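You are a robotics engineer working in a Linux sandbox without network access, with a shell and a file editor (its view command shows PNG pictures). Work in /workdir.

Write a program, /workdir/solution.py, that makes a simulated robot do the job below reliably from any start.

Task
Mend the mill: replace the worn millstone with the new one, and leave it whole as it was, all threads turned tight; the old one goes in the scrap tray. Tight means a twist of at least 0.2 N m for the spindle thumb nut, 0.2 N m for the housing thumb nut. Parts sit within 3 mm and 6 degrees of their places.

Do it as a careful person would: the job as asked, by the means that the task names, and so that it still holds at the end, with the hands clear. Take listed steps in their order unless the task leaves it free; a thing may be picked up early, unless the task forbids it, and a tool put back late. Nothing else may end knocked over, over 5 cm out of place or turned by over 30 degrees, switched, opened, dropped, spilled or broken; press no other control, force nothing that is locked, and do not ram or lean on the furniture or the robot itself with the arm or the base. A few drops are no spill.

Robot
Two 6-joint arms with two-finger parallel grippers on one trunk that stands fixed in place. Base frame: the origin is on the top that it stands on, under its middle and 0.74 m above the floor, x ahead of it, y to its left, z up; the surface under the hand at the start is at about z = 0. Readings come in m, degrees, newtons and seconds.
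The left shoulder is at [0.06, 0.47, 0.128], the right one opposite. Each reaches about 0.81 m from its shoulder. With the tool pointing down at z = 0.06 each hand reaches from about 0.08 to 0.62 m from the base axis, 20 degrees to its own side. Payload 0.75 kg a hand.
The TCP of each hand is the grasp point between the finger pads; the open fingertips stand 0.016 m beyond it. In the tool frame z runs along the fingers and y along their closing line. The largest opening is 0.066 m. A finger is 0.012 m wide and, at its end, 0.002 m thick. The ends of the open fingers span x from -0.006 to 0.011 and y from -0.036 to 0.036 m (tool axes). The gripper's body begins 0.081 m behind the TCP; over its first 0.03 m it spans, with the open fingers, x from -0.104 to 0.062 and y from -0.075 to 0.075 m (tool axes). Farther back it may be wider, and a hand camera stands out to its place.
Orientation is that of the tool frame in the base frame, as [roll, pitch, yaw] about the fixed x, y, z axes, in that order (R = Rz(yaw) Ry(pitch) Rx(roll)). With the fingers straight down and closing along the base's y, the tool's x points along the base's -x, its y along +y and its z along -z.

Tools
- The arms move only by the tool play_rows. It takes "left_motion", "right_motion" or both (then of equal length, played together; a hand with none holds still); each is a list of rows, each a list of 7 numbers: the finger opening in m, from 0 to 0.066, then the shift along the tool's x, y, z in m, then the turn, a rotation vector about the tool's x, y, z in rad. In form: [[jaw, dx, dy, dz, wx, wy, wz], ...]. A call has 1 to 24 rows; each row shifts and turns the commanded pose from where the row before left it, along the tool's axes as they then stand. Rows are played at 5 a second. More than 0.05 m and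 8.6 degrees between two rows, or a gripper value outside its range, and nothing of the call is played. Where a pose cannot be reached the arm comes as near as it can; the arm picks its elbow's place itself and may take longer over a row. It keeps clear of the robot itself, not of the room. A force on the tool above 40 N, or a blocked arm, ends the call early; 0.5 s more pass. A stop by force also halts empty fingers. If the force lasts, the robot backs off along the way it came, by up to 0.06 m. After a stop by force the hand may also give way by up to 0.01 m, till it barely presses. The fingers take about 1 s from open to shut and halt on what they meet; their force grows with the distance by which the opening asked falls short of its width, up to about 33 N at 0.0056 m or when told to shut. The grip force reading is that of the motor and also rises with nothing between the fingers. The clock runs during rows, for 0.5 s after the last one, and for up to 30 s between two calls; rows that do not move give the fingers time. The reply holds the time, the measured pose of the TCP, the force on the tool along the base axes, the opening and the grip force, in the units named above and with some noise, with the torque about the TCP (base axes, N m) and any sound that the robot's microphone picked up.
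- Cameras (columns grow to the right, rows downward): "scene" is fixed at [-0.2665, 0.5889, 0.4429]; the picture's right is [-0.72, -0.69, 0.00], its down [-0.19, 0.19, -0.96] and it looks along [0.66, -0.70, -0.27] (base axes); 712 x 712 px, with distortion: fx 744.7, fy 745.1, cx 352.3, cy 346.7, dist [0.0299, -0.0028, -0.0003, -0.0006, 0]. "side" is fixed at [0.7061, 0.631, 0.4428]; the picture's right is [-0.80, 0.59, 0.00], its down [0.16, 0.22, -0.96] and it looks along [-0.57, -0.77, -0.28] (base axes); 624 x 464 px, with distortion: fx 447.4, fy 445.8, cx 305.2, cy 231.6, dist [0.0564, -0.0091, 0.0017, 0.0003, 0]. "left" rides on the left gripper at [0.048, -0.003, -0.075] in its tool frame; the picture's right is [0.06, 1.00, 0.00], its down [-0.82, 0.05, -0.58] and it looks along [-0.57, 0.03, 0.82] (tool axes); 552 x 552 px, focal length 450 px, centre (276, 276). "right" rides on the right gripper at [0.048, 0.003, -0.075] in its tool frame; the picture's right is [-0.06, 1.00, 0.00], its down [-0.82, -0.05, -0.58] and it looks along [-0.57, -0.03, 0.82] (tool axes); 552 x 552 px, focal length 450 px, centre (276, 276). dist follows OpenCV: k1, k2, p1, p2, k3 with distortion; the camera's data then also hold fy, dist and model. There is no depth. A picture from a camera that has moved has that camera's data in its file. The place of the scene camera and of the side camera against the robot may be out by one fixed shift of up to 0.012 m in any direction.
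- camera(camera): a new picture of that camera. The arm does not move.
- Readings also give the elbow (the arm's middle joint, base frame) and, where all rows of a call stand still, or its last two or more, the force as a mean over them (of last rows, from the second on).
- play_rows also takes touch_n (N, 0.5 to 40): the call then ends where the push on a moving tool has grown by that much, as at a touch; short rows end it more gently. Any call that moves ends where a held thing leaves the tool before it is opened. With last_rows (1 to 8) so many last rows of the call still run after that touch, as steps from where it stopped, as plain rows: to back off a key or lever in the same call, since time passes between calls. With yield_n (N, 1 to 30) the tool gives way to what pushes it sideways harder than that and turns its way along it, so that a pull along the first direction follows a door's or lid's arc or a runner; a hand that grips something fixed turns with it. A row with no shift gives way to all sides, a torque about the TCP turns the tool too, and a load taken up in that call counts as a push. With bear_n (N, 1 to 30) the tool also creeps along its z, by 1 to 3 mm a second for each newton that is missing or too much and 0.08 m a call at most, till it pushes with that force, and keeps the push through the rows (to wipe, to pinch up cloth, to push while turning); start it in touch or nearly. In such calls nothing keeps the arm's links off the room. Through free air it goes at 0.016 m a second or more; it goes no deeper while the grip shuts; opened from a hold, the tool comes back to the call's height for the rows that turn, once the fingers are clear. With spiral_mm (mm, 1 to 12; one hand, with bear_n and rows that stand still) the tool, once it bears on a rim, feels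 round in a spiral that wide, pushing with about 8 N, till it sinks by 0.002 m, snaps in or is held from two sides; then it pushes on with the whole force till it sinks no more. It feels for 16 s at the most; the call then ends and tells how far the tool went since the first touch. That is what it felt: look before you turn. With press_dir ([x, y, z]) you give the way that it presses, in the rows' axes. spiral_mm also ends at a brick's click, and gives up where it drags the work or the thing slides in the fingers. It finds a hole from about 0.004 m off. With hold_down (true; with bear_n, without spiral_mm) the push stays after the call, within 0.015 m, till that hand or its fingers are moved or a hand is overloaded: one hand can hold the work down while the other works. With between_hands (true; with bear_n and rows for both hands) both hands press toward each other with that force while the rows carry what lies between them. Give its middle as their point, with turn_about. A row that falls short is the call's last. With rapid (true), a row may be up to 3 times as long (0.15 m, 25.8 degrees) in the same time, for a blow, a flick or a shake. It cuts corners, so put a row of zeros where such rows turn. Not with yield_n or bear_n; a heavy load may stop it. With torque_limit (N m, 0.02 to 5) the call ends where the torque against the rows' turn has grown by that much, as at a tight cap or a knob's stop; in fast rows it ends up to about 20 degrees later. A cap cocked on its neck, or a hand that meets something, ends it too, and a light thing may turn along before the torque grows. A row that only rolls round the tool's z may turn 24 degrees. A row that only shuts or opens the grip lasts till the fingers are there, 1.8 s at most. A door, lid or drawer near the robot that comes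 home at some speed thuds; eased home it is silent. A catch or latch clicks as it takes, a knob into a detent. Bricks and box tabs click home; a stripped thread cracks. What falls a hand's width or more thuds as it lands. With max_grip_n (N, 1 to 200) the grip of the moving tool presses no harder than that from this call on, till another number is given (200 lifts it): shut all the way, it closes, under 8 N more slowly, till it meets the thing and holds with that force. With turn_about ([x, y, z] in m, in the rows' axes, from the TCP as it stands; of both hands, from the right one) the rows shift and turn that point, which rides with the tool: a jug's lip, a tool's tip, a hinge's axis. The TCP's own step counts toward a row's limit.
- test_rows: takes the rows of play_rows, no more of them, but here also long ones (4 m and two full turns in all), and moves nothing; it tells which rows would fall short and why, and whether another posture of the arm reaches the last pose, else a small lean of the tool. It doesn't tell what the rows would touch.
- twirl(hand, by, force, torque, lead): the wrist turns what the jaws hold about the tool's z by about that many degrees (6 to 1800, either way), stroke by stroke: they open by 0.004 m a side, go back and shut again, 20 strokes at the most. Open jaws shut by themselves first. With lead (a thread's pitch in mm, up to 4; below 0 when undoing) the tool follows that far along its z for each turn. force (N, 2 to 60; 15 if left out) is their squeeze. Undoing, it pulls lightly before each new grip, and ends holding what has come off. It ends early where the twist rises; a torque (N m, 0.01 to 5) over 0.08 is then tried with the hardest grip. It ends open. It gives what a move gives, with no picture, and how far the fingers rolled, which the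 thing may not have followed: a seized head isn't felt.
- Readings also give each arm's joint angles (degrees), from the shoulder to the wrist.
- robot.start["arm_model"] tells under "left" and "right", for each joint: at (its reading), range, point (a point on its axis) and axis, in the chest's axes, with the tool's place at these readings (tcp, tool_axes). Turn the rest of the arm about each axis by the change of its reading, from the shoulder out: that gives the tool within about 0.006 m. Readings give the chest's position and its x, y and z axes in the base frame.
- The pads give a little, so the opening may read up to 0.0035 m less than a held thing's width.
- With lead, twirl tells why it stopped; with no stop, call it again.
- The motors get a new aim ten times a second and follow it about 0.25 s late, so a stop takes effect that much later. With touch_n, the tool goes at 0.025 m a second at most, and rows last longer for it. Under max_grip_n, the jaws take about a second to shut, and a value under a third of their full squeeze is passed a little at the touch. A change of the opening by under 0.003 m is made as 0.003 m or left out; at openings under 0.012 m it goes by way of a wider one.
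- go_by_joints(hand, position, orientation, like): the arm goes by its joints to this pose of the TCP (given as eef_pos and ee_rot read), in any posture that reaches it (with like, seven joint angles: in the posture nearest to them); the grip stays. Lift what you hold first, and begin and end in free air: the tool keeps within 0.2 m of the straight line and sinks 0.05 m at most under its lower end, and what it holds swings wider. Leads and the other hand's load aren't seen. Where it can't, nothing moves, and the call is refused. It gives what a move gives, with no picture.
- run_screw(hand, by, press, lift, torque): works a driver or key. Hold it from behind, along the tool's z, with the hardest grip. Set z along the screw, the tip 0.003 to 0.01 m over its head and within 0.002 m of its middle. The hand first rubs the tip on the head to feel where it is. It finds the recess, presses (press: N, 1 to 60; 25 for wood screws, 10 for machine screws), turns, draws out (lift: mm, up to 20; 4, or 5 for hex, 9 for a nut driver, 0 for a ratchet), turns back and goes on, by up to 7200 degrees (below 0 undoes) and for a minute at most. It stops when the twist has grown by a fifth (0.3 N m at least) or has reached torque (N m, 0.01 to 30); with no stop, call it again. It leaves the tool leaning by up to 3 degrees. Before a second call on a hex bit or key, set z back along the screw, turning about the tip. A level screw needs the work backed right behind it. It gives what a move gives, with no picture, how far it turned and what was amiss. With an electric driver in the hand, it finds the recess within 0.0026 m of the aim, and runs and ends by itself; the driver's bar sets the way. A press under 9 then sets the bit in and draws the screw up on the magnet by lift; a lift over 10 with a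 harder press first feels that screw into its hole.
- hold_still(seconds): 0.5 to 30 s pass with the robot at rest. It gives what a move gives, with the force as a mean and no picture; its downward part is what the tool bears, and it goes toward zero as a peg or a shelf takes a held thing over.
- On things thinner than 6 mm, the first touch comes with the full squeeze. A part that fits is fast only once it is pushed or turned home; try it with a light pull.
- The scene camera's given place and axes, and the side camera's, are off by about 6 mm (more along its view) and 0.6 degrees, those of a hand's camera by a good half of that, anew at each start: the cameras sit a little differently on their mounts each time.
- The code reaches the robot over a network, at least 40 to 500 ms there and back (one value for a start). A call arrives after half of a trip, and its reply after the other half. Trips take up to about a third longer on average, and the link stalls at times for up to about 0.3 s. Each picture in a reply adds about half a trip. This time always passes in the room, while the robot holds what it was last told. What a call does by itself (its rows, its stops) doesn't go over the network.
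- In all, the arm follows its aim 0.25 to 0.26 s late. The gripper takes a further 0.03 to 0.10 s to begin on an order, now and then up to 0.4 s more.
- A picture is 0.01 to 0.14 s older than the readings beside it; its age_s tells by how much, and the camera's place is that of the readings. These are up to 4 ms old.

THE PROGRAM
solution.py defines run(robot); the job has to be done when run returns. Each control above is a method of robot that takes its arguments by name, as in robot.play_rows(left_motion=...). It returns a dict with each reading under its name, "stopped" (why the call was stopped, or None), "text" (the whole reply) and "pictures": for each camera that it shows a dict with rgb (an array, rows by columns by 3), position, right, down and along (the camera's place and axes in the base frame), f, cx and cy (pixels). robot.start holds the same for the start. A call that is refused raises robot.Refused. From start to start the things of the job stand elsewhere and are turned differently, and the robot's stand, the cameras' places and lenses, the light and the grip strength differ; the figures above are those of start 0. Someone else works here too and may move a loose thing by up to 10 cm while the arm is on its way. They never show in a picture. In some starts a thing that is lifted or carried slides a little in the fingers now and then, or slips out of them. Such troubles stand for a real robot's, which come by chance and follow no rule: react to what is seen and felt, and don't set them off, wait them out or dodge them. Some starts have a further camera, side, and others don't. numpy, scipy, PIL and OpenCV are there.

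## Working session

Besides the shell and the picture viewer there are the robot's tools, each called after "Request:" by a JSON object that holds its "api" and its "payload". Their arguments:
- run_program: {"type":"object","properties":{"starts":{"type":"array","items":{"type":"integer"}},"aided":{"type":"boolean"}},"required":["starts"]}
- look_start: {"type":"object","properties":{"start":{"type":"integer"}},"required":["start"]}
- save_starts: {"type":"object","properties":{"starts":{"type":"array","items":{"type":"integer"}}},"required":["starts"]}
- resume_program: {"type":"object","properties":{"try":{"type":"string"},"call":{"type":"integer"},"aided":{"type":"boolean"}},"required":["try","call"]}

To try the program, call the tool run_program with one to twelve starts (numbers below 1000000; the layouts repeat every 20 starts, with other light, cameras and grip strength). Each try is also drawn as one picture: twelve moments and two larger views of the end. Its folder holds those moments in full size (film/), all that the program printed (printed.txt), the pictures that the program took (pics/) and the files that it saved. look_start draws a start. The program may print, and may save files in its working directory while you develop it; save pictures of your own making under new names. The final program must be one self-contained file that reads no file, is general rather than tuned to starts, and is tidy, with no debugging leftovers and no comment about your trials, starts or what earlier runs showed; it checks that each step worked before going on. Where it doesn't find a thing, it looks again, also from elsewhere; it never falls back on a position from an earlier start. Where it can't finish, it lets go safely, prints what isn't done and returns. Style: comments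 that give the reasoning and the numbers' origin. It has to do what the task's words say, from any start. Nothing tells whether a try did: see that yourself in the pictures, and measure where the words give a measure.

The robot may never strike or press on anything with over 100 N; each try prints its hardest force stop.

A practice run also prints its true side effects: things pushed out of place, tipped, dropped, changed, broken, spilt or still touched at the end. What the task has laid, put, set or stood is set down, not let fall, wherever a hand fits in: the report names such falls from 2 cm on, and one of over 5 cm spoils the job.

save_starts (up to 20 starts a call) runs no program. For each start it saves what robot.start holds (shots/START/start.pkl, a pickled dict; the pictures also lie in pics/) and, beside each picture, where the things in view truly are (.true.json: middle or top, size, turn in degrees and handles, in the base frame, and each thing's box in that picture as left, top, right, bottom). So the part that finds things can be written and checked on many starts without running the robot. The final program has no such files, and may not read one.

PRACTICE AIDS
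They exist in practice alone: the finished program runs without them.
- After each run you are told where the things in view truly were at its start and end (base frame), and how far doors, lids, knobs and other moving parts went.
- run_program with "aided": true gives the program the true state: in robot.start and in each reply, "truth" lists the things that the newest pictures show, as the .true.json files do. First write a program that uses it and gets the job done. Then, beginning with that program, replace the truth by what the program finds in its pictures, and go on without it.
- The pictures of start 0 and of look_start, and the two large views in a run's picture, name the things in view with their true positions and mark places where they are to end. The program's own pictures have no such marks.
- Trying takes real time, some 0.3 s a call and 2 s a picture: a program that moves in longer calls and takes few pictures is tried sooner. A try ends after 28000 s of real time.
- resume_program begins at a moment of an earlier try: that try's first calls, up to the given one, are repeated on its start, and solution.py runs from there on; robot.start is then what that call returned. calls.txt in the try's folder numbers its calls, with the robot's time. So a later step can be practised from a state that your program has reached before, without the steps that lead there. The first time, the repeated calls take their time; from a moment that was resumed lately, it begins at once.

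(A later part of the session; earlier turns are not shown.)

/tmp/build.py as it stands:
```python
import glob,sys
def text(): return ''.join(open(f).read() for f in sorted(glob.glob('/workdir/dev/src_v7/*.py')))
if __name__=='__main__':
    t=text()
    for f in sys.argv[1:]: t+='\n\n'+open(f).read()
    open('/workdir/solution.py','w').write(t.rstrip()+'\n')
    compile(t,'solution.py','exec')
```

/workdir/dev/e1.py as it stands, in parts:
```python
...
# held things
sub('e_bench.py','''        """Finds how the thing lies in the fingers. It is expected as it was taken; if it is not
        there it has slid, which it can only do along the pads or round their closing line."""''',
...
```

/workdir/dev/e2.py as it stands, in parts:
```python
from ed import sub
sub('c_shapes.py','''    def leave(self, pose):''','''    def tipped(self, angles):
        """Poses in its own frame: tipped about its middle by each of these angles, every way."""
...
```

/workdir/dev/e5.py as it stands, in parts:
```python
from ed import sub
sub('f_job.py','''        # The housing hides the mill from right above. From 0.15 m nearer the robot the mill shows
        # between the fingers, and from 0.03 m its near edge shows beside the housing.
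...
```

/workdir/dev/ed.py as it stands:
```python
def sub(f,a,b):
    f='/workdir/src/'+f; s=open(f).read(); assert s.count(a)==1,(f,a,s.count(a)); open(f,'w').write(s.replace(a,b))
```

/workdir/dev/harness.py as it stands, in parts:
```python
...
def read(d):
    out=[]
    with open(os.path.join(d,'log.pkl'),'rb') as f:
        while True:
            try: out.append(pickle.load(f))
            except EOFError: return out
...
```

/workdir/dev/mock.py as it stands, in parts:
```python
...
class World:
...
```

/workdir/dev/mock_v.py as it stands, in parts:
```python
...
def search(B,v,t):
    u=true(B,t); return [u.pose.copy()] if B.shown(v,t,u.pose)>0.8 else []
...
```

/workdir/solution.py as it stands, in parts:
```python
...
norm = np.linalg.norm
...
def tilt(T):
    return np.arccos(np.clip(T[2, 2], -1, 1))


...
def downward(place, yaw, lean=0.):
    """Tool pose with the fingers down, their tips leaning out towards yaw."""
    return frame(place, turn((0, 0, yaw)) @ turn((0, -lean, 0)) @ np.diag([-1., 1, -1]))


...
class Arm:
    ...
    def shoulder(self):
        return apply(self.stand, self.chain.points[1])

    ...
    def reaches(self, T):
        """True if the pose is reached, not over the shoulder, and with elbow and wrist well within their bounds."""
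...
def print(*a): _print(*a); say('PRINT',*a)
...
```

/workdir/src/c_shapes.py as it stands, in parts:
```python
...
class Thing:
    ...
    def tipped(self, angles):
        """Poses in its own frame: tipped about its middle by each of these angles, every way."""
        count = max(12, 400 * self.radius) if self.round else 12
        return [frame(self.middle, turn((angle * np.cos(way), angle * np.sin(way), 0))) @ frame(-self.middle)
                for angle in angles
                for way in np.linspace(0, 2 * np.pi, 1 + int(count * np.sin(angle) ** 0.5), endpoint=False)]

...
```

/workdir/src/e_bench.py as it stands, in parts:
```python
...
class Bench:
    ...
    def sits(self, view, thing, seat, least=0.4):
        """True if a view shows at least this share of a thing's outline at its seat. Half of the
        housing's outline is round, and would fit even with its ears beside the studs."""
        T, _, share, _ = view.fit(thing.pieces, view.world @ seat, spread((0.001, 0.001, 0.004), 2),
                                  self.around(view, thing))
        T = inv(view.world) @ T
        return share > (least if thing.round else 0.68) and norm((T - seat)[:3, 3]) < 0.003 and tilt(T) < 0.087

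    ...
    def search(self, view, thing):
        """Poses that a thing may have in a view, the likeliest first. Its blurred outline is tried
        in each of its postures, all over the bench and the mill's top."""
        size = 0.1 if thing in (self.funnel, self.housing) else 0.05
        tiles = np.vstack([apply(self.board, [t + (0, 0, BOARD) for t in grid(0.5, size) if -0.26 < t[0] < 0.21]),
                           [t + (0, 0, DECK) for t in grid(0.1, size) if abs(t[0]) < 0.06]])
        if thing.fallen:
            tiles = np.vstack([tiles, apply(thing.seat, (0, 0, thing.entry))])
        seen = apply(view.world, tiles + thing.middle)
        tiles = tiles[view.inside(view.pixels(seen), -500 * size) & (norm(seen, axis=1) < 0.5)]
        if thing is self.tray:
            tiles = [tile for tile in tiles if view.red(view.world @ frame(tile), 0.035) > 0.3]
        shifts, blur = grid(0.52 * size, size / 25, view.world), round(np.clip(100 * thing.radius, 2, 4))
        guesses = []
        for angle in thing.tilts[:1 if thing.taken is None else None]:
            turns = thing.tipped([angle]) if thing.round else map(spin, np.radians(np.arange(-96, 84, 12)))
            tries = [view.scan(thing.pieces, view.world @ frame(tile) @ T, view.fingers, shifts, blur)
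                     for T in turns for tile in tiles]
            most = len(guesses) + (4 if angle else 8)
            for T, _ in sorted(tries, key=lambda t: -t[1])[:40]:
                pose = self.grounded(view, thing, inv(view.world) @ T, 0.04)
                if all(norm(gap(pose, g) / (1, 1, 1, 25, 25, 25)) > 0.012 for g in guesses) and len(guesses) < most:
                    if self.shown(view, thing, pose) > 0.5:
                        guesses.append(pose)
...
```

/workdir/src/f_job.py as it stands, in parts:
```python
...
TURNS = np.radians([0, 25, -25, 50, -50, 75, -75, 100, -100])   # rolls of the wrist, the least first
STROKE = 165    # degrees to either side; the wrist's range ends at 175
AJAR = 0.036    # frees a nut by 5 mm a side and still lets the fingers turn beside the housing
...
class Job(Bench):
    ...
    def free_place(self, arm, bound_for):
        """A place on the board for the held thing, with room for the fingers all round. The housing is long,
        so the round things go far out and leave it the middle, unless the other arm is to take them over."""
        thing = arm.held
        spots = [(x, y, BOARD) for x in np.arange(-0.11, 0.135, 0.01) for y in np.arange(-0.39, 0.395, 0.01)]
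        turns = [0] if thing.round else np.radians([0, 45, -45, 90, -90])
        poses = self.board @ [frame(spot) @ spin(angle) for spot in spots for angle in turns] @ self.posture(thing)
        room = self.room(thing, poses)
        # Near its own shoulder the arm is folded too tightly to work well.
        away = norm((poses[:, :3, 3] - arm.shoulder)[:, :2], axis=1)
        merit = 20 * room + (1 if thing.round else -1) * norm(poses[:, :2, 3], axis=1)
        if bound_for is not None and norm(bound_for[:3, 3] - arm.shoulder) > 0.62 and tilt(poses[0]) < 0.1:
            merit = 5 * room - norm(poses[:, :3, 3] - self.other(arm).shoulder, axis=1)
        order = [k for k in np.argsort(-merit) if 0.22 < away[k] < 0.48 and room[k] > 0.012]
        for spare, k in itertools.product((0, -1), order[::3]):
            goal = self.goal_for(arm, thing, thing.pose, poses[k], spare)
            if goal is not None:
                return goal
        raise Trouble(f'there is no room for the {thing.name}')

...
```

```bash
cd /workdir/dev && python3 - <<'E'
from ed import sub
sub('c_shapes.py','''        count = max(12, 400 * self.radius) if self.round else 12
''','''        count = max(12, 400 * self.radius) if self.round else 12    # one way for each 16 mm of a large rim
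''')
sub('f_job.py',"norm(bound_for[:3, 3] - arm.shoulder) > 0.62 and","norm(bound_for[:3, 3] - arm.shoulder) > REACH and")
sub('f_job.py','''STROKE = 165 ''','''REACH = 0.62    # from the shoulder, with the hand leaning out by 20 degrees
STROKE = 165 ''')
sub('e_bench.py','''        return share > (least if thing.round else 0.68) and norm((T - seat)[:3, 3]) < 0.003 and tilt(T) < 0.087''',
'''        placed = norm((T - seat)[:3, 3]) < 0.003 and tilt(T) < np.radians(5)    # the task allows 3 mm, 6 degrees
        return placed and share > (least if thing.round else 0.68)''')
sub('e_bench.py','''        size = 0.1 if thing in (self.funnel, self.housing) else 0.05
''','''        size = 0.1 if thing in (self.funnel, self.housing) else 0.05    # of a tile, over which one outline serves
''')
sub('e_bench.py','''        for angle in thing.tilts[:1 if thing.taken is None else None]:
''','''        for angle in (0,) if thing.taken is None else thing.tilts:
''')
sub('f_job.py','''        # Near its own shoulder the arm is folded too tightly to work well.
        away = norm((poses[:, :3, 3] - arm.shoulder)[:, :2], axis=1)
''','')
sub('f_job.py','''        order = [k for''','''        # Near its own shoulder the arm is folded too tightly to work well.
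        away = norm((poses[:, :3, 3] - arm.shoulder)[:, :2], axis=1)
        order = [k for''')
E
cat > t55.py <<'E'
from mock import *
W=World(0,0); a=W.T.arms[0]
for lean in (0,0.15,0.3,0.35,0.45,0.6):
    print(lean,[round(max(r for r in np.arange(0.3,0.8,0.005) if a.reaches(downward((*(a.shoulder[:2]+r*np.array([0.6,-0.8])),z),np.arctan2(-.8,.6),lean))),3) for z in (0.04,0.11,0.19)])
E
python3 t55.py; cd ..; python3 dev/build.py; awk 'length>120{print FILENAME": "FNR": "length}' solution.py; python3 -m pyflakes solution.py 2>&1 | head; wc solution.py; grep -n "open(\|pickle\|truth\|import" solution.py
```

```text
0 [np.float64(0.59), np.float64(0.57), np.float64(0.54)]
0.15 [np.float64(0.62), np.float64(0.6), np.float64(0.57)]
0.3 [np.float64(0.65), np.float64(0.635), np.float64(0.605)]
0.35 [np.float64(0.66), np.float64(0.645), np.float64(0.615)]
0.45 [np.float64(0.68), np.float64(0.665), np.float64(0.635)]
0.6 [np.float64(0.705), np.float64(0.695), np.float64(0.67)]
python3.13: No module named pyflakes
 1652 10894 85467 solution.py
8:import itertools
10:import cv2
11:import numpy as np
12:from scipy.linalg import block_diag
13:from scipy.spatial import ConvexHull
14:from scipy.spatial.transform import Rotation
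```

Request:
{"api": "run_program", "payload": {"starts": [140,141,142,143,144,145,146,147,148,149,150,151]}}

```text
start 140: the program ran to its end; ended at 926 s after 484 calls; force stops 0; side effects: none; picture: runs/022_start140/film.png
truly, at the start (base frame, m): new millstone middle [0.179, 0.191, 0.024], turned -160.0 degrees; stone housing middle [0.315, 0.065, 0.13], turned -90.0 degrees; mill funnel middle [0.315, 0.065, 0.185], turned -90.0 degrees; spindle thumb nut middle [0.315, 0.065, 0.132], turned -90.0 degrees; housing thumb nut middle [0.315, 0.141, 0.115], turned -90.0 degrees; housing thumb nut middle [0.315, -0.011, 0.115], turned -90.0 degrees; worn millstone middle [0.315, 0.065, 0.113], turned -90.0 degrees; scrap tray top [0.385, -0.165, 0.018], turned -90.0 degrees; flour mill base middle [0.304, 0.065, 0.075], turned -90.0 degrees; mill work board middle [0.325, 0.065, 0.007], turned -90.0 degrees; scrap tray middle [0.385, -0.165, 0.028], turned -90.0 degrees
truly, at the end (base frame, m): new millstone middle [0.315, 0.064, 0.113], turned -153.0 degrees; stone housing middle [0.316, 0.064, 0.13], turned -90.0 degrees; mill funnel middle [0.316, 0.064, 0.185], turned -104.0 degrees; spindle thumb nut middle [0.315, 0.065, 0.132], turned -122.0 degrees; housing thumb nut middle [0.315, 0.141, 0.115], turned -119.0 degrees; housing thumb nut middle [0.315, -0.011, 0.115], turned -127.0 degrees; worn millstone middle [0.386, -0.166, 0.028], turned -106.0 degrees; scrap tray top [0.385, -0.165, 0.018], turned -90.0 degrees; scrap tray middle [0.385, -0.165, 0.028], turned -90.0 degrees; flour mill base middle [0.304, 0.065, 0.075], turned -90.0 degrees
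Trouble: the worn stone slipped out of the fingers.
The mill is mended.

start 141: the program ran to its end; ended at 1293 s after 576 calls; force stops 0; side effects: none; picture: runs/022_start141/film.png
truly, at the start (base frame, m): new millstone middle [0.178, 0.249, 0.024], turned -13.0 degrees; stone housing middle [0.315, 0.065, 0.13], turned -90.0 degrees; mill funnel middle [0.315, 0.065, 0.185], turned -90.0 degrees; spindle thumb nut middle [0.315, 0.065, 0.132], turned -90.0 degrees; housing thumb nut middle [0.315, 0.141, 0.115], turned -90.0 degrees; housing thumb nut middle [0.315, -0.011, 0.115], turned -90.0 degrees; scrap tray top [0.385, -0.165, 0.018], turned -90.0 degrees; flour mill base middle [0.304, 0.065, 0.075], turned -90.0 degrees; mill work board middle [0.325, 0.065, 0.007], turned -90.0 degrees; scrap tray middle [0.385, -0.165, 0.028], turned -90.0 degrees
truly, at the end (base frame, m): new millstone middle [0.316, 0.064, 0.113], turned -10.0 degrees; stone housing middle [0.315, 0.064, 0.13], turned -90.0 degrees; mill funnel middle [0.315, 0.064, 0.185], turned -73.0 degrees; spindle thumb nut middle [0.315, 0.065, 0.132], turned -125.0 degrees; housing thumb nut middle [0.316, 0.141, 0.115], turned -119.0 degrees; housing thumb nut middle [0.315, -0.011, 0.115], turned -134.0 degrees; worn millstone middle [0.384, -0.164, 0.028], turned -114.0 degrees; scrap tray top [0.385, -0.165, 0.018], turned -90.0 degrees; scrap tray middle [0.385, -0.165, 0.028], turned -90.0 degrees; flour mill base middle [0.304, 0.065, 0.075], turned -90.0 degrees
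The mill is mended.

start 142: the program ran to its end; ended at 1065 s after 505 calls; force stops 0; side effects: none; picture: runs/022_start142/film.png
truly, at the start (base frame, m): new millstone middle [0.25, 0.251, 0.024], turned 134.0 degrees; stone housing middle [0.315, -0.035, 0.13], turned -90.0 degrees; mill funnel middle [0.315, -0.035, 0.185], turned -90.0 degrees; spindle thumb nut middle [0.315, -0.035, 0.132], turned -90.0 degrees; housing thumb nut middle [0.315, 0.041, 0.115], turned -90.0 degrees; housing thumb nut middle [0.315, -0.111, 0.115], turned -90.0 degrees; scrap tray top [0.385, -0.265, 0.018], turned -90.0 degrees; flour mill base middle [0.304, -0.035, 0.075], turned -90.0 degrees; mill work board middle [0.325, -0.035, 0.007], turned -90.0 degrees; scrap tray middle [0.385, -0.265, 0.028], turned -90.0 degrees
truly, at the end (base frame, m): new millstone middle [0.314, -0.036, 0.113], turned 119.0 degrees; stone housing middle [0.314, -0.035, 0.13], turned -90.0 degrees; mill funnel middle [0.315, -0.035, 0.185], turned -70.0 degrees; spindle thumb nut middle [0.315, -0.035, 0.132], turned -76.0 degrees; housing thumb nut middle [0.315, 0.041, 0.115], turned -127.0 degrees; housing thumb nut middle [0.315, -0.111, 0.115], turned -134.0 degrees; worn millstone middle [0.383, -0.266, 0.028], turned -117.0 degrees; scrap tray top [0.385, -0.265, 0.018], turned -90.0 degrees; scrap tray middle [0.385, -0.265, 0.028], turned -90.0 degrees
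Trouble: the spindle nut is not where it was.
The mill is mended.

start 143: the program ran to its end; ended at 968 s after 473 calls; force stops 0; side effects: none; picture: runs/022_start143/film.png
truly, at the start (base frame, m): new millstone middle [0.23, 0.212, 0.024], turned 96.0 degrees; stone housing middle [0.315, -0.035, 0.13], turned -90.0 degrees; mill funnel middle [0.315, -0.035, 0.185], turned -90.0 degrees; spindle thumb nut middle [0.315, -0.035, 0.132], turned -90.0 degrees; housing thumb nut middle [0.315, 0.041, 0.115], turned -90.0 degrees; housing thumb nut middle [0.315, -0.111, 0.115], turned -90.0 degrees; scrap tray top [0.385, -0.265, 0.018], turned -90.0 degrees; flour mill base middle [0.303, -0.035, 0.075], turned -90.0 degrees; mill work board middle [0.325, -0.035, 0.007], turned -90.0 degrees; scrap tray middle [0.385, -0.265, 0.028], turned -90.0 degrees
truly, at the end (base frame, m): new millstone middle [0.315, -0.036, 0.113], turned 90.0 degrees; stone housing middle [0.315, -0.035, 0.13], turned -90.0 degrees; mill funnel middle [0.315, -0.036, 0.185], turned -71.0 degrees; spindle thumb nut middle [0.315, -0.035, 0.132], turned -122.0 degrees; housing thumb nut middle [0.315, 0.041, 0.115], turned -127.0 degrees; housing thumb nut middle [0.315, -0.111, 0.115], turned -139.0 degrees; worn millstone middle [0.384, -0.265, 0.028], turned -117.0 degrees; scrap tray top [0.385, -0.265, 0.018], turned -90.0 degrees; scrap tray middle [0.385, -0.265, 0.028], turned -90.0 degrees
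The mill is mended.

start 144: the program ran to its end; ended at 922 s after 464 calls; force stops 0; side effects: none; picture: runs/022_start144/film.png
truly, at the start (base frame, m): new millstone middle [0.226, 0.201, 0.024], turned -178.0 degrees; stone housing middle [0.315, -0.035, 0.13], turned -90.0 degrees; mill funnel middle [0.315, -0.035, 0.185], turned -90.0 degrees; housing thumb nut middle [0.315, 0.041, 0.115], turned -90.0 degrees; housing thumb nut middle [0.315, -0.111, 0.115], turned -90.0 degrees; scrap tray top [0.385, -0.265, 0.018], turned -90.0 degrees; scrap tray middle [0.385, -0.265, 0.028], turned -90.0 degrees
truly, at the end (base frame, m): new millstone middle [0.315, -0.035, 0.113], turned 177.0 degrees; stone housing middle [0.315, -0.036, 0.13], turned -90.0 degrees; mill funnel middle [0.315, -0.035, 0.185], turned -93.0 degrees; spindle thumb nut middle [0.315, -0.035, 0.132], turned -123.0 degrees; housing thumb nut middle [0.315, 0.041, 0.115], turned -123.0 degrees; housing thumb nut middle [0.315, -0.111, 0.115], turned -130.0 degrees; worn millstone middle [0.386, -0.266, 0.028], turned -117.0 degrees; scrap tray top [0.385, -0.265, 0.018], turned -90.0 degrees; scrap tray middle [0.385, -0.265, 0.028], turned -90.0 degrees
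The mill is mended.

start 145: the program ran to its end; ended at 1336 s after 591 calls; force stops 0; side effects: none; picture: runs/022_start145/film.png
truly, at the start (base frame, m): new millstone middle [0.193, 0.195, 0.024], turned 131.0 degrees; stone housing middle [0.315, -0.035, 0.13], turned -90.0 degrees; mill funnel middle [0.315, -0.035, 0.185], turned -90.0 degrees; housing thumb nut middle [0.315, 0.041, 0.115], turned -90.0 degrees; housing thumb nut middle [0.315, -0.111, 0.115], turned -90.0 degrees; scrap tray top [0.385, -0.265, 0.018], turned -90.0 degrees; scrap tray middle [0.385, -0.265, 0.028], turned -90.0 degrees
truly, at the end (base frame, m): new millstone middle [0.315, -0.036, 0.113], turned 131.0 degrees; stone housing middle [0.315, -0.035, 0.13], turned -90.0 degrees; mill funnel middle [0.315, -0.035, 0.185], turned -72.0 degrees; spindle thumb nut middle [0.315, -0.035, 0.132], turned -55.0 degrees; housing thumb nut middle [0.315, 0.041, 0.115], turned -126.0 degrees; housing thumb nut middle [0.315, -0.111, 0.115], turned -138.0 degrees; worn millstone middle [0.381, -0.265, 0.028], turned -120.0 degrees; scrap tray top [0.381, -0.264, 0.018], turned -92.0 degrees; scrap tray middle [0.381, -0.264, 0.028], turned -92.0 degrees
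Trouble: the spindle nut slipped out of the fingers.
Trouble: the spindle nut is not where it was.
The mill is mended.

start 146: the program ran to its end; ended at 1081 s after 490 calls; force stops 0; side effects: none; picture: runs/022_start146/film.png
truly, at the start (base frame, m): new millstone middle [0.187, 0.218, 0.024], turned -104.0 degrees; stone housing middle [0.315, 0.065, 0.13], turned -90.0 degrees; mill funnel middle [0.315, 0.065, 0.185], turned -90.0 degrees; spindle thumb nut middle [0.315, 0.065, 0.132], turned -90.0 degrees; housing thumb nut middle [0.315, 0.141, 0.115], turned -90.0 degrees; housing thumb nut middle [0.315, -0.011, 0.115], turned -90.0 degrees; scrap tray top [0.385, -0.165, 0.018], turned -90.0 degrees; flour mill base middle [0.304, 0.065, 0.075], turned -90.0 degrees; mill work board middle [0.325, 0.065, 0.007], turned -90.0 degrees; scrap tray middle [0.385, -0.165, 0.028], turned -90.0 degrees; mill leaflet middle [0.603, 0.021, 0.133], turned -86.0 degrees
truly, at the end (base frame, m): new millstone middle [0.316, 0.065, 0.113], turned -99.0 degrees; stone housing middle [0.315, 0.064, 0.13], turned -90.0 degrees; mill funnel middle [0.314, 0.064, 0.185], turned -68.0 degrees; spindle thumb nut middle [0.315, 0.065, 0.132], turned -119.0 degrees; housing thumb nut middle [0.315, 0.141, 0.115], turned -141.0 degrees; housing thumb nut middle [0.315, -0.011, 0.115], turned -133.0 degrees; worn millstone middle [0.387, -0.167, 0.028], turned -112.0 degrees; scrap tray top [0.386, -0.165, 0.018], turned -90.0 degrees; scrap tray middle [0.386, -0.165, 0.028], turned -90.0 degrees; flour mill base middle [0.304, 0.065, 0.075], turned -90.0 degrees
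The mill is mended.

start 147: the program ran to its end; ended at 976 s after 474 calls; force stops 0; side effects: none; picture: runs/022_start147/film.png
truly, at the start (base frame, m): new millstone middle [0.247, 0.263, 0.024], turned -138.0 degrees; stone housing middle [0.315, -0.035, 0.13], turned -90.0 degrees; mill funnel middle [0.315, -0.035, 0.185], turned -90.0 degrees; spindle thumb nut middle [0.315, -0.035, 0.132], turned -90.0 degrees; housing thumb nut middle [0.315, 0.041, 0.115], turned -90.0 degrees; housing thumb nut middle [0.315, -0.111, 0.115], turned -90.0 degrees; worn millstone middle [0.315, -0.035, 0.113], turned -90.0 degrees; scrap tray top [0.385, -0.265, 0.018], turned -90.0 degrees; scrap tray middle [0.385, -0.265, 0.028], turned -90.0 degrees
truly, at the end (base frame, m): new millstone middle [0.315, -0.036, 0.113], turned -153.0 degrees; stone housing middle [0.315, -0.036, 0.13], turned -90.0 degrees; mill funnel middle [0.316, -0.035, 0.185], turned -83.0 degrees; spindle thumb nut middle [0.315, -0.035, 0.132], turned -121.0 degrees; housing thumb nut middle [0.315, 0.041, 0.115], turned -133.0 degrees; housing thumb nut middle [0.315, -0.111, 0.115], turned -128.0 degrees; worn millstone middle [0.384, -0.265, 0.028], turned -117.0 degrees; scrap tray top [0.385, -0.265, 0.018], turned -90.0 degrees; scrap tray middle [0.385, -0.265, 0.028], turned -90.0 degrees
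The mill is mended.

start 148: the program ran to its end; ended at 960 s after 518 calls; force stops 0; side effects: none; picture: runs/022_start148/film.png
truly, at the start (base frame, m): new millstone middle [0.231, 0.247, 0.024], turned 178.0 degrees; stone housing middle [0.315, -0.035, 0.13], turned -90.0 degrees; mill funnel middle [0.315, -0.035, 0.185], turned -90.0 degrees; spindle thumb nut middle [0.315, -0.035, 0.132], turned -90.0 degrees; housing thumb nut middle [0.315, 0.041, 0.115], turned -90.0 degrees; housing thumb nut middle [0.315, -0.111, 0.115], turned -90.0 degrees; scrap tray top [0.385, -0.265, 0.018], turned -90.0 degrees; flour mill base middle [0.303, -0.035, 0.075], turned -90.0 degrees; mill work board middle [0.325, -0.035, 0.007], turned -90.0 degrees; scrap tray middle [0.385, -0.265, 0.028], turned -90.0 degrees
truly, at the end (base frame, m): new millstone middle [0.315, -0.035, 0.113], turned 167.0 degrees; stone housing middle [0.315, -0.034, 0.13], turned -90.0 degrees; mill funnel middle [0.315, -0.034, 0.185], turned -70.0 degrees; spindle thumb nut middle [0.315, -0.035, 0.132], turned -124.0 degrees; housing thumb nut middle [0.315, 0.041, 0.115], turned -134.0 degrees; housing thumb nut middle [0.315, -0.111, 0.115], turned -150.0 degrees; worn millstone middle [0.384, -0.266, 0.028], turned -118.0 degrees; scrap tray top [0.385, -0.265, 0.018], turned -90.0 degrees; scrap tray middle [0.385, -0.265, 0.028], turned -90.0 degrees
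The mill is mended.

start 149: the program ran to its end; ended at 1732 s after 938 calls; force stops 0; side effects: none; picture: runs/022_start149/film.png
truly, at the start (base frame, m): new millstone middle [0.249, 0.216, 0.024], turned 149.0 degrees; stone housing middle [0.315, 0.065, 0.13], turned -90.0 degrees; mill funnel middle [0.315, 0.065, 0.185], turned -90.0 degrees; spindle thumb nut middle [0.315, 0.065, 0.132], turned -90.0 degrees; housing thumb nut middle [0.315, 0.141, 0.115], turned -90.0 degrees; housing thumb nut middle [0.315, -0.011, 0.115], turned -90.0 degrees; scrap tray top [0.385, -0.165, 0.018], turned -90.0 degrees; flour mill base middle [0.304, 0.065, 0.075], turned -90.0 degrees; mill work board middle [0.325, 0.065, 0.007], turned -90.0 degrees; scrap tray middle [0.385, -0.165, 0.028], turned -90.0 degrees
truly, at the end (base frame, m): new millstone middle [0.317, 0.065, 0.113], turned -168.0 degrees; stone housing middle [0.318, 0.064, 0.13], turned -91.0 degrees; mill funnel middle [0.318, 0.064, 0.185], turned -96.0 degrees; spindle thumb nut middle [0.316, 0.064, 0.132], turned -125.0 degrees; housing thumb nut middle [0.318, 0.14, 0.115], turned -59.0 degrees; housing thumb nut middle [0.315, -0.012, 0.115], turned -133.0 degrees; worn millstone middle [0.384, -0.167, 0.028], turned -113.0 degrees; scrap tray top [0.385, -0.165, 0.018], turned -90.0 degrees; scrap tray middle [0.385, -0.165, 0.028], turned -90.0 degrees; flour mill base middle [0.305, 0.065, 0.075], turned -91.0 degrees
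Trouble: the left housing nut did not go down tight.
Trouble: the left housing nut did not go down tight.
Trouble: the funnel found no way in.
The mill is mended.

start 150: the program ran to its end; ended at 1108 s after 506 calls; force stops 0; side effects: none; picture: runs/022_start150/film.png
truly, at the start (base frame, m): new millstone middle [0.251, 0.243, 0.024], turned -135.0 degrees; stone housing middle [0.315, -0.035, 0.13], turned -90.0 degrees; mill funnel middle [0.315, -0.035, 0.185], turned -90.0 degrees; housing thumb nut middle [0.315, 0.041, 0.115], turned -90.0 degrees; housing thumb nut middle [0.315, -0.111, 0.115], turned -90.0 degrees; scrap tray top [0.385, -0.265, 0.018], turned -90.0 degrees; scrap tray middle [0.385, -0.265, 0.028], turned -90.0 degrees
truly, at the end (base frame, m): new millstone middle [0.315, -0.035, 0.113], turned -150.0 degrees; stone housing middle [0.315, -0.034, 0.13], turned -90.0 degrees; mill funnel middle [0.315, -0.034, 0.185], turned -71.0 degrees; spindle thumb nut middle [0.315, -0.035, 0.132], turned -122.0 degrees; housing thumb nut middle [0.315, 0.041, 0.115], turned -133.0 degrees; housing thumb nut middle [0.315, -0.111, 0.115], turned -130.0 degrees; worn millstone middle [0.384, -0.265, 0.028], turned -117.0 degrees; scrap tray top [0.385, -0.265, 0.018], turned -90.0 degrees; scrap tray middle [0.385, -0.265, 0.028], turned -90.0 degrees
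The mill is mended.

start 151: the program ran to its end; ended at 994 s after 505 calls; force stops 0; side effects: none; picture: runs/022_start151/film.png
truly, at the start (base frame, m): new millstone middle [0.208, 0.234, 0.024], turned 91.0 degrees; stone housing middle [0.315, 0.065, 0.13], turned -90.0 degrees; mill funnel middle [0.315, 0.065, 0.185], turned -90.0 degrees; spindle thumb nut middle [0.315, 0.065, 0.132], turned -90.0 degrees; housing thumb nut middle [0.315, 0.141, 0.115], turned -90.0 degrees; housing thumb nut middle [0.315, -0.011, 0.115], turned -90.0 degrees; worn millstone middle [0.315, 0.065, 0.113], turned -90.0 degrees; scrap tray top [0.385, -0.165, 0.018], turned -90.0 degrees; flour mill base middle [0.304, 0.065, 0.075], turned -90.0 degrees; mill work board middle [0.325, 0.065, 0.007], turned -90.0 degrees; scrap tray middle [0.385, -0.165, 0.028], turned -90.0 degrees; mill leaflet middle [0.627, 0.109, 0.133], turned -93.0 degrees
truly, at the end (base frame, m): new millstone middle [0.315, 0.064, 0.113], turned 90.0 degrees; stone housing middle [0.315, 0.065, 0.13], turned -90.0 degrees; mill funnel middle [0.314, 0.064, 0.185], turned -73.0 degrees; spindle thumb nut middle [0.315, 0.065, 0.132], turned -117.0 degrees; housing thumb nut middle [0.315, 0.141, 0.115], turned -130.0 degrees; housing thumb nut middle [0.315, -0.011, 0.115], turned -131.0 degrees; worn millstone middle [0.385, -0.166, 0.028], turned -111.0 degrees; scrap tray top [0.385, -0.165, 0.018], turned -90.0 degrees; scrap tray middle [0.385, -0.165, 0.028], turned -90.0 degrees; flour mill base middle [0.303, 0.065, 0.075], turned -90.0 degrees
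Trouble: the funnel is not where it was.
The mill is mended.
```

```bash
cd /workdir && cp solution.py dev/clean_022.py && cp -r src dev/src_v8 && ls runs/022_start142 runs/017_start95 && sed -n 1,3p runs/022_start142/calls.txt | cut -c1-300; for r in 011_start46 014_start106 014_start68 016_start75 016_start77 017_start95 014_start100; do echo == $r; grep "TIGHTEN\|sits .*nut\|PRINT" runs/$r/log.txt | sed 's/ r[0-9]*\]/]/' | cut -c1-200; done
```

```text
runs/017_start95:
calls.txt
film
film.png
log.pkl
log.txt
pics
printed.txt
solution.py

runs/022_start142:
calls.txt
film
film.png
pics
printed.txt
solution.py
1 4.3 s play_rows
2 7.4 s play_rows
3 7.6 s camera
== 011_start46
[183 454s] PRINT Trouble: the worn stone has to be gripped anew.
[315 704s] TIGHTEN spindle nut 0.349
[318 708s] sits spindle nut True 0.79 [-0.3  0.5 -0.6 -0.3 -0.3 -0. ] [([0.315, 0.065, 0.132], -120.0, 0)]
[413 894s] TIGHTEN right housing nut 0.331
[416 897s] sits right housing nut True 0.82 [-0.3  0.2  0.2 -0.3 -0.3 -0. ] [([0.283, 0.454, 0.024], -54.0, 0), ([0.315, -0.011, 0.115], -132.0, 0)]
[419 904s] PRINT Trouble: the left housing nut is not where it was.
[493 1063s] TIGHTEN left housing nut 0.356
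[496 1066s] sits left housing nut True 0.75 [-0.5 -0.   0.4  0.2 -0.3 -0.1] [([0.315, 0.141, 0.115], -112.0, 0), ([0.315, -0.011, 0.115], -132.0, 0)]
[544 1152s] PRINT The mill is mended.
== 014_start106
[176 405s] PRINT Trouble: the worn stone has to be gripped anew.
[291 608s] TIGHTEN spindle nut 0.353
[294 611s] sits spindle nut True 0.9 [-0.4  0.4 -0.5 -0.3 -0.7 -0. ] [([0.315, 0.065, 0.132], -118.0, 0)]
[325 660s] PRINT Trouble: the right housing nut is not where it was.
[417 824s] TIGHTEN right housing nut 0.35
[420 827s] sits right housing nut True 0.87 [-0.1  0.5 -0.   0.1 -0.5  0.1] [([0.285, 0.45, 0.024], -50.0, 0), ([0.315, -0.011, 0.115], -137.0, 0)]
[493 966s] TIGHTEN left housing nut 0.341
[496 970s] sits left housing nut True 0.95 [-0.3  0.2  0.1 -0.6  0.   0. ] [([0.315, 0.141, 0.115], -118.0, 0), ([0.315, -0.011, 0.115], -137.0, 0)]
[521 1009s] PRINT The mill is mended.
== 014_start68
[199 440s] PRINT Trouble: the spindle nut is not where it was.
[269 577s] TIGHTEN spindle nut 0.363
[272 580s] sits spindle nut True 0.88 [-0.6  0.4  0.5  0.2 -1.  -0. ] [([0.315, -0.035, 0.132], -120.0, 0)]
[379 763s] TIGHTEN right housing nut 0.368
[382 766s] sits right housing nut True 0.94 [-0.1 -0.2  0.3  0.3 -0.2  0. ] [([0.446, 0.355, 0.024], -64.0, 0), ([0.315, -0.111, 0.115], -139.0, 0)]
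[450 898s] TIGHTEN left housing nut 0.332
[453 902s] sits left housing nut True 0.93 [-0.2  0.   0.3 -0.1  0.1  0. ] [([0.315, 0.041, 0.115], -129.0, 0), ([0.315, -0.111, 0.115], -139.0, 0)]
[479 943s] PRINT The mill is mended.
== 016_start75
[70 160s] PRINT Trouble: the left housing nut was dropped for practice.
[168 407s] PRINT Trouble: the spindle nut was dropped for practice.
[354 730s] TIGHTEN spindle nut 0.358
[357 733s] sits spindle nut True 0.8 [ 0.2 -0.4  0.6  0.6 -0.3  0. ] [([0.315, -0.035, 0.132], -115.0, 0)]
[529 1057s] TIGHTEN right housing nut 0.191
[566 1094s] TIGHTEN right housing nut 0.297
[603 1132s] TIGHTEN right housing nut 0.255
[638 1167s] TIGHTEN right housing nut 0.334
[641 1170s] sits right housing nut True 0.93 [-0.1  0.   0.7  0.6 -0.3  0.1] [([0.356, 0.36, 0.024], 162.0, 180), ([0.315, -0.111, 0.115], 176.0, 0)]
[666 1218s] PRINT Trouble: the fingers met something at the left housing nut.
[691 1253s] PRINT Trouble: the left housing nut is not where it was.
[705 1261s] PRINT Trouble: the mill cannot be found.
[719 1267s] PRINT Trouble: the mill cannot be found.
[733 1274s] PRINT Trouble: the mill cannot be found.
[747 1280s] PRINT Trouble: the mill cannot be found.
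[761 1287s] PRINT Trouble: the mill cannot be found.
[775 1293s] PRINT Trouble: the mill cannot be found.
[776 1294s] PRINT Not done: put on the left housing nut; put on the funnel
== 016_start77
[70 184s] PRINT Trouble: the left housing nut was dropped for practice.
[120 342s] PRINT Trouble: the right housing nut was dropped for practice.
[205 574s] PRINT Trouble: the worn stone sticks.
[234 639s] PRINT Trouble: the worn stone sticks.
[376 927s] TIGHTEN spindle nut 0.342
[379 931s] sits spindle nut True 0.91 [-0.3 -0.5 -0.5  0.4 -0.1 -0. ] [([0.315, 0.065, 0.132], -123.0, 0)]
[451 1065s] PRINT Trouble: the fingers met something at the right housing nut.
[466 1085s] PRINT Trouble: the right arm met something on its way.
[487 1122s] PRINT Trouble: the right housing nut is not where it was.
[766 1664s] PRINT Trouble: the right housing nut cannot be found.
[819 1729s] PRINT Trouble: the mill cannot be found.
[872 1787s] PRINT Trouble: the mill cannot be found.
[925 1846s] PRINT Trouble: the mill cannot be found.
[978 1904s] PRINT Trouble: the mill cannot be found.
[982 1909s] PRINT Not done: put on the right housing nut; put on the left housing nut; put on the funnel
== 017_start95
[37 82s] PRINT Trouble: the funnel was dropped for practice.
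[153 471s] PRINT Trouble: the housing slipped out of the fingers.
[198 624s] PRINT Trouble: the spindle nut was dropped for practice.
[269 759s] PRINT Trouble: the spindle nut is not where it was.
[371 966s] TIGHTEN spindle nut 0.341
[374 969s] sits spindle nut True 0.92 [ 0.1 -0.7  0.   0.4 -0.3  0. ] [([0.315, -0.035, 0.132], -67.0, 0)]
[479 1166s] TIGHTEN right housing nut 0.361
[482 1169s] sits right housing nut True 0.89 [-0.3 -0.1  0.9  0.2 -0.3 -0.1] [([0.445, 0.355, 0.024], -64.0, 0), ([0.315, -0.111, 0.115], -161.0, 0)]
[555 1312s] TIGHTEN left housing nut 0.362
[558 1316s] sits left housing nut True 0.94 [-0.2  0.4  0.4 -0.   0.1 -0. ] [([0.315, 0.041, 0.115], -130.0, 0), ([0.315, -0.111, 0.115], -161.0, 0)]
[608 1408s] PRINT The mill is mended.
== 014_start100
[145 340s] PRINT Trouble: the spindle nut slipped out of the fingers.
[191 415s] PRINT Trouble: the worn stone has to be gripped anew.
[218 455s] PRINT Trouble: the worn stone slipped out of the fingers.
[274 538s] PRINT Trouble: no hand can get at the spindle nut.
[291 561s] PRINT Trouble: no hand can get at the spindle nut.
[305 583s] PRINT Trouble: no hand can get at the spindle nut.
[319 604s] PRINT Trouble: no hand can get at the spindle nut.
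[333 626s] PRINT Trouble: no hand can get at the spindle nut.
[347 647s] PRINT Trouble: no hand can get at the spindle nut.
[348 650s] PRINT Not done: put on the spindle nut; put on the housing; put on the right housing nut; put on the left housing nut; put on the funnel
```

```bash
cd /workdir && for r in "017_start95 345 374" "014_start68 243 272"; do set -- $r; echo == $1; awk -v a=$2 -v b=$3 '{n=substr($1,2)+0} n>=a&&n<=b' runs/$1/log.txt | grep "roll\|torque " | sed 's/ [0-9]*s r[0-9]*\]/]/; s/F \[[^]]*\]//' | cut -c1-110 | grep -v play_rows | tail -22; done; grep -h "sits .*nut True" runs/01[1-7]*/log.txt | python3 -c "
import sys,re,collections
D=collections.defaultdict(list)
for l in sys.stdin:
    m=re.search(r'sits (\w+).*(\[\(\[.*)',l)
    if not m: continue
    L=[x for x in eval(m[2]) if x[0][2]>0.1]
    if not L: continue
    x=max(L,key=lambda x:x[0][1]) if m[1]=='left' else min(L,key=lambda x:x[0][1]); D[m[1]].append(int(x[1]))
for k,v in D.items(): print(k,sorted(v))"
```

```text
== 017_start95
[350] torque 0.288
[351] roll r -20 -> -21.3 [  0.   -0.8 143.2]  M 0.31 0.0258 33.0 
[352] torque 0.289
[353] roll r -18 -> -19.0 [ -0.1  -1.2 143.2]  M 0.1 0.0254 32.6 
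[354] torque 0.112
[355] roll r -16 -> -17.2 [ -0.2  -1.5 143.3]  M 0.23 0.0252 33.0 
[356] torque 0.237
[357] roll r -14 -> -15.1 [ -0.3  -1.4 143.3]  M 0.23 0.0252 33.5 
[358] torque 0.23
[359] roll r -12 -> -13.3 [ -0.2  -1.4 143.3]  M 0.29 0.0252 32.7 
[360] torque 0.24
[361] roll r -10 -> -11.2 [ -0.2  -1.4 143.3]  M 0.41 0.0252 33.1 
[362] torque 0.288
[363] roll r -8 -> -9.6 [ -0.2  -1.3 143.3]  M 0.4 0.0252 32.8 
[364] torque 0.386
[365] roll r -6 -> -7.7 [ -0.1  -1.1 143.3]  M 0.49 0.0252 33.1 
[366] torque 0.406
[367] roll r -4 -> -5.6 [ -0.1  -1.  143.3]  M 0.6 0.0252 33.0 
[368] torque 0.398
[369] roll r -2 -> -4.0 [ -0.1  -1.1 143.3]  M 0.61 0.0252 32.9 
[370] torque 0.444
[372] roll r 0 -> -0.7 [ -0.4  -1.1 143.2]  M 0.07 0.0422 0.0 
== 014_start68
[247] roll r -165 -> -164.1 [ -0.9  -1.  144.2]  M -0.02 0.0358 0.2 
[248] roll r 165 -> 164.6 [ -0.8  -0.5 143.5]  M 0.12 0.0256 32.7 
[249] roll r -165 -> -164.2 [ -1.3  -0.7 143.9]  M -0.1 0.0356 0.0 
[250] roll r 165 -> 164.4 [ -0.6  -0.9 142.8]  M 0.07 0.0254 32.8 
[251] roll r -88 -> -87.2 [ -1.8  -1.7 142.9]  M -0.06 0.0355 0.0 
[252] roll r 88 -> 87.4 [ -1.3   1.  142.6]  M 0.09 0.0258 33.5 
[253] roll r -88 -> -87.2 [ -1.8  -1.2 143.2]  M -0.09 0.0358 0.0 
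[254] roll r 88 -> -64.2 [ -1.    0.3 143.2]  M -0.32 0.0258 33.2 stopped in row 5 (right hand): the torque gr
[255] roll r -30 -> -31.7 [ -0.9   0.5 143.2]  M 0.08 0.0358 0.0 
[256] roll r -24 -> -25.3 [ -0.9   0.6 143.2]  M 0.1 0.0358 0.1 
[257] torque 0.07
[259] roll r -22 -> -23.9 [ -1.    0.6 143.2]  M 0.34 0.0251 33.1 
[260] torque 0.299
[261] roll r -20 -> -21.7 [ -1.    0.6 143.2]  M 0.4 0.0251 32.9 
[262] torque 0.3
[263] roll r -18 -> -19.8 [ -1.    0.7 143.2]  M 0.42 0.0251 33.1 
[264] torque 0.352
[265] roll r -16 -> -17.8 [ -1.    0.7 143.2]  M 0.45 0.0251 32.6 
[266] torque 0.37
[267] roll r -14 -> -16.1 [ -0.9   0.7 143.2]  M 0.5 0.0252 32.6 
[268] torque 0.434
[270] roll r 0 -> -1.1 [ -1.7   0.  143.2]  M 0.09 0.0422 0.1 
spindle [-172, -169, -157, -149, -135, -129, -129, -126, -126, -126, -125, -125, -124, -124, -124, -123, -123, -123, -123, -122, -122, -122, -122, -121, -121, -121, -121, -120, -120, -120, -120, -120, -120, -119, -119, -118, -118, -117, -117, -116, -115, -104, -102, -67, -58, -9, 86, 104]
right [-174, -169, -164, -161, -161, -161, -155, -153, -149, -141, -140, -139, -139, -139, -139, -139, -138, -138, -137, -137, -137, -137, -136, -136, -135, -135, -133, -133, -133, -132, -132, -132, -131, -131, -131, -131, -130, -128, -127, -123, -122, -9, 10, 68, 176]
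left [-179, -174, -155, -149, -148, -147, -145, -140, -139, -139, -139, -138, -137, -136, -135, -134, -134, -133, -133, -132, -132, -132, -132, -131, -131, -130, -129, -129, -129, -128, -127, -127, -127, -126, -124, -124, -121, -120, -118, -112, -100, -73, 170]
```

```bash
cd /workdir && cat dev/pm.py; grep camera runs/022_start149/calls.txt | awk '{printf "%s:%d ",$1,$2}'; echo; grep camera runs/022_start141/calls.txt | awk '{printf "%s:%d ",$1,$2}'
```

```text
"montage of a clean run's pictures. usage: pm.py run t0 t1 scale cols [hand]"
import sys,glob,cv2,numpy as np,os
d='/workdir/runs/'+sys.argv[1]; t0,t1,sc,cols=float(sys.argv[2]),float(sys.argv[3]),float(sys.argv[4]),int(sys.argv[5]); hand=sys.argv[6] if len(sys.argv)>6 else ''
cams=[(int(l.split()[0]),float(l.split()[1])) for l in open(d+'/calls.txt') if 'camera' in l]
fs=[f for f in sorted(glob.glob(d+'/pics/*.png')) if not os.path.basename(f).startswith('000')]
print(len(cams),len(fs)); ims=[]
for (n,t),f in zip(cams,fs):
    if t0<=t<=t1 and hand in f:
        im=cv2.imread(f); cv2.putText(im,f'{n} {t:.0f}s {os.path.basename(f)[4]}',(8,40),0,1.4,(255,255,0),3); ims.append(cv2.resize(im,None,fx=sc,fy=sc,interpolation=cv2.INTER_AREA))
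while len(ims)%cols: ims.append(ims[0]*0)
cv2.imwrite('/workdir/dev/m.png',np.vstack([np.hstack(ims[k:k+cols]) for k in range(0,len(ims),cols)])); print(len(ims))
2:4 4:10 7:17 9:22 12:29 14:34 16:37 19:41 21:45 23:47 26:54 28:57 34:66 37:73 42:81 44:84 46:86 70:157 76:166 79:173 81:174 104:243 109:251 112:259 114:261 120:270 122:277 127:287 129:292 131:294 154:361 159:369 162:378 164:380 170:391 172:395 177:403 180:410 182:412 188:421 190:425 192:426 197:434 200:438 202:442 204:444 210:452 212:457 214:459 218:464 307:597 309:602 311:604 317:613 319:618 321:620 324:624 329:631 332:635 335:642 337:645 343:652 345:657 347:659 355:670 413:778 416:785 418:787 424:795 426:799 428:802 436:814 446:835 485:921 487:923 490:930 493:937 495:939 498:944 500:946 503:952 505:954 529:1024 534:1031 536:1033 538:1036 544:1043 546:1048 548:1050 556:1061 564:1084 612:1181 614:1184 617:1191 620:1198 622:1200 625:1205 627:1207 630:1213 632:1214 658:1287 663:1294 665:1296 667:1299 673:1307 675:1312 677:1314 685:1325 693:1344 748:1446 750:1449 752:1452 758:1462 760:1467 762:1469 770:1480 778:1491 786:1501 794:1512 802:1523 810:1534 818:1545 826:1556 835:1573 840:1581 842:1586 845:1593 848:1600 850:1602 853:1607 855:1609 858:1614 860:1617 866:1627 868:1632 870:1634 878:1644 886:1656 894:1667 902:1679 910:1690 918:1701 926:1713 934:1724 937:1727 
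2:4 4:11 7:19 9:26 12:34 14:40 16:44 19:50 21:55 23:60 26:68 28:71 34:83 37:91 42:101 44:105 46:108 69:187 75:198 78:206 80:209 102:288 107:298 110:307 112:310 118:322 121:332 126:342 128:346 130:348 153:427 159:438 162:448 164:451 170:464 172:470 177:480 180:488 182:490 188:501 190:506 192:509 197:519 200:523 202:528 204:531 210:541 212:547 214:550 222:564 231:596 351:816 353:820 355:823 361:835 363:841 365:844 368:849 373:858 376:863 379:872 381:875 383:879 385:883 391:894 393:899 395:903 403:917 463:1049 466:1057 468:1060 474:1070 476:1075 478:1078 486:1093 491:1102 534:1210 536:1214 538:1217 544:1228 546:1234 548:1237 556:1253 564:1268 572:1283 575:1288 
```

```bash
cd /workdir && python3 - <<'E'
import glob,cv2,numpy as np,os
d='runs/022_start149'
cams=[int(l.split()[0]) for l in open(d+'/calls.txt') if 'camera' in l]
fs=[f for f in sorted(glob.glob(d+'/pics/*.png')) if not os.path.basename(f).startswith('000')]
M=dict(zip(cams,fs)); ims=[]
for n in (413,485,612,748,778,826):
    im=cv2.imread(M[n]); cv2.putText(im,str(n),(8,40),0,1.2,(255,255,0),3); ims.append(cv2.resize(im,None,fx=.75,fy=.75,interpolation=cv2.INTER_AREA)); print(n,M[n])
cv2.imwrite('dev/m.png',np.vstack([np.hstack(ims[:3]),np.hstack(ims[3:])]))
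E
```

```text
413 runs/022_start149/pics/402_right.png
485 runs/022_start149/pics/497_left.png
612 runs/022_start149/pics/620_left.png
748 runs/022_start149/pics/753_left.png
778 runs/022_start149/pics/831_left.png
826 runs/022_start149/pics/880_left.png
```

View /workdir/dev/m.png

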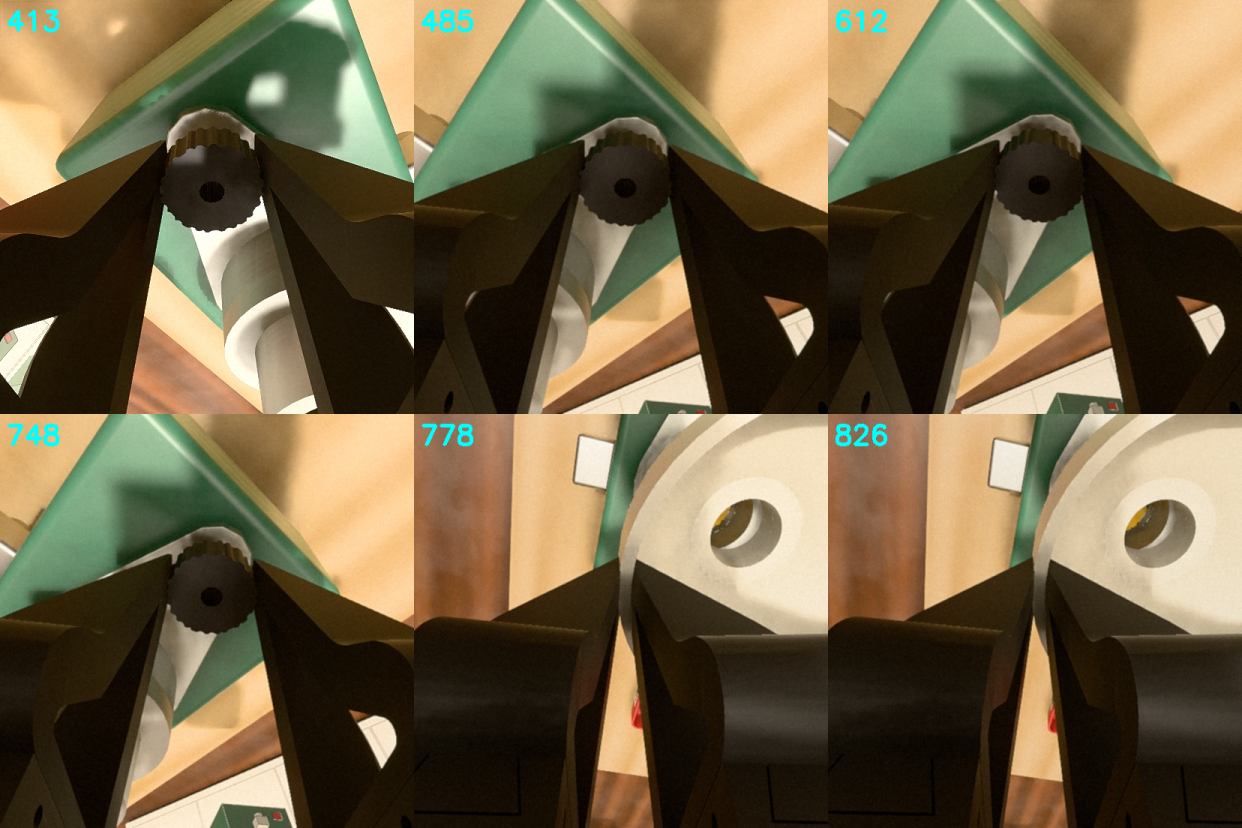

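```bash
cd /workdir && cmp solution.py dev/clean_022.py && echo same && wc -l solution.py && python3 -c "import ast;ast.parse(open('solution.py').read());print('parses')" && grep -nE "open\(|pickle|truth|\.json|imwrite|imread|np\.save|np\.load" solution.py; grep -niE "start [0-9]|run [0-9]|trial|earlier run|debug|TODO" solution.py; grep -n "^import\|^from" solution.py; ls; ls -d */ | head -30
```

```text
same
1652 solution.py
parses
8:import itertools
10:import cv2
11:import numpy as np
12:from scipy.linalg import block_diag
13:from scipy.spatial import ConvexHull
14:from scipy.spatial.transform import Rotation
dev
pics
runs
shots
solution.py
src
start0
dev/
pics/
runs/
shots/
src/
start0/
```

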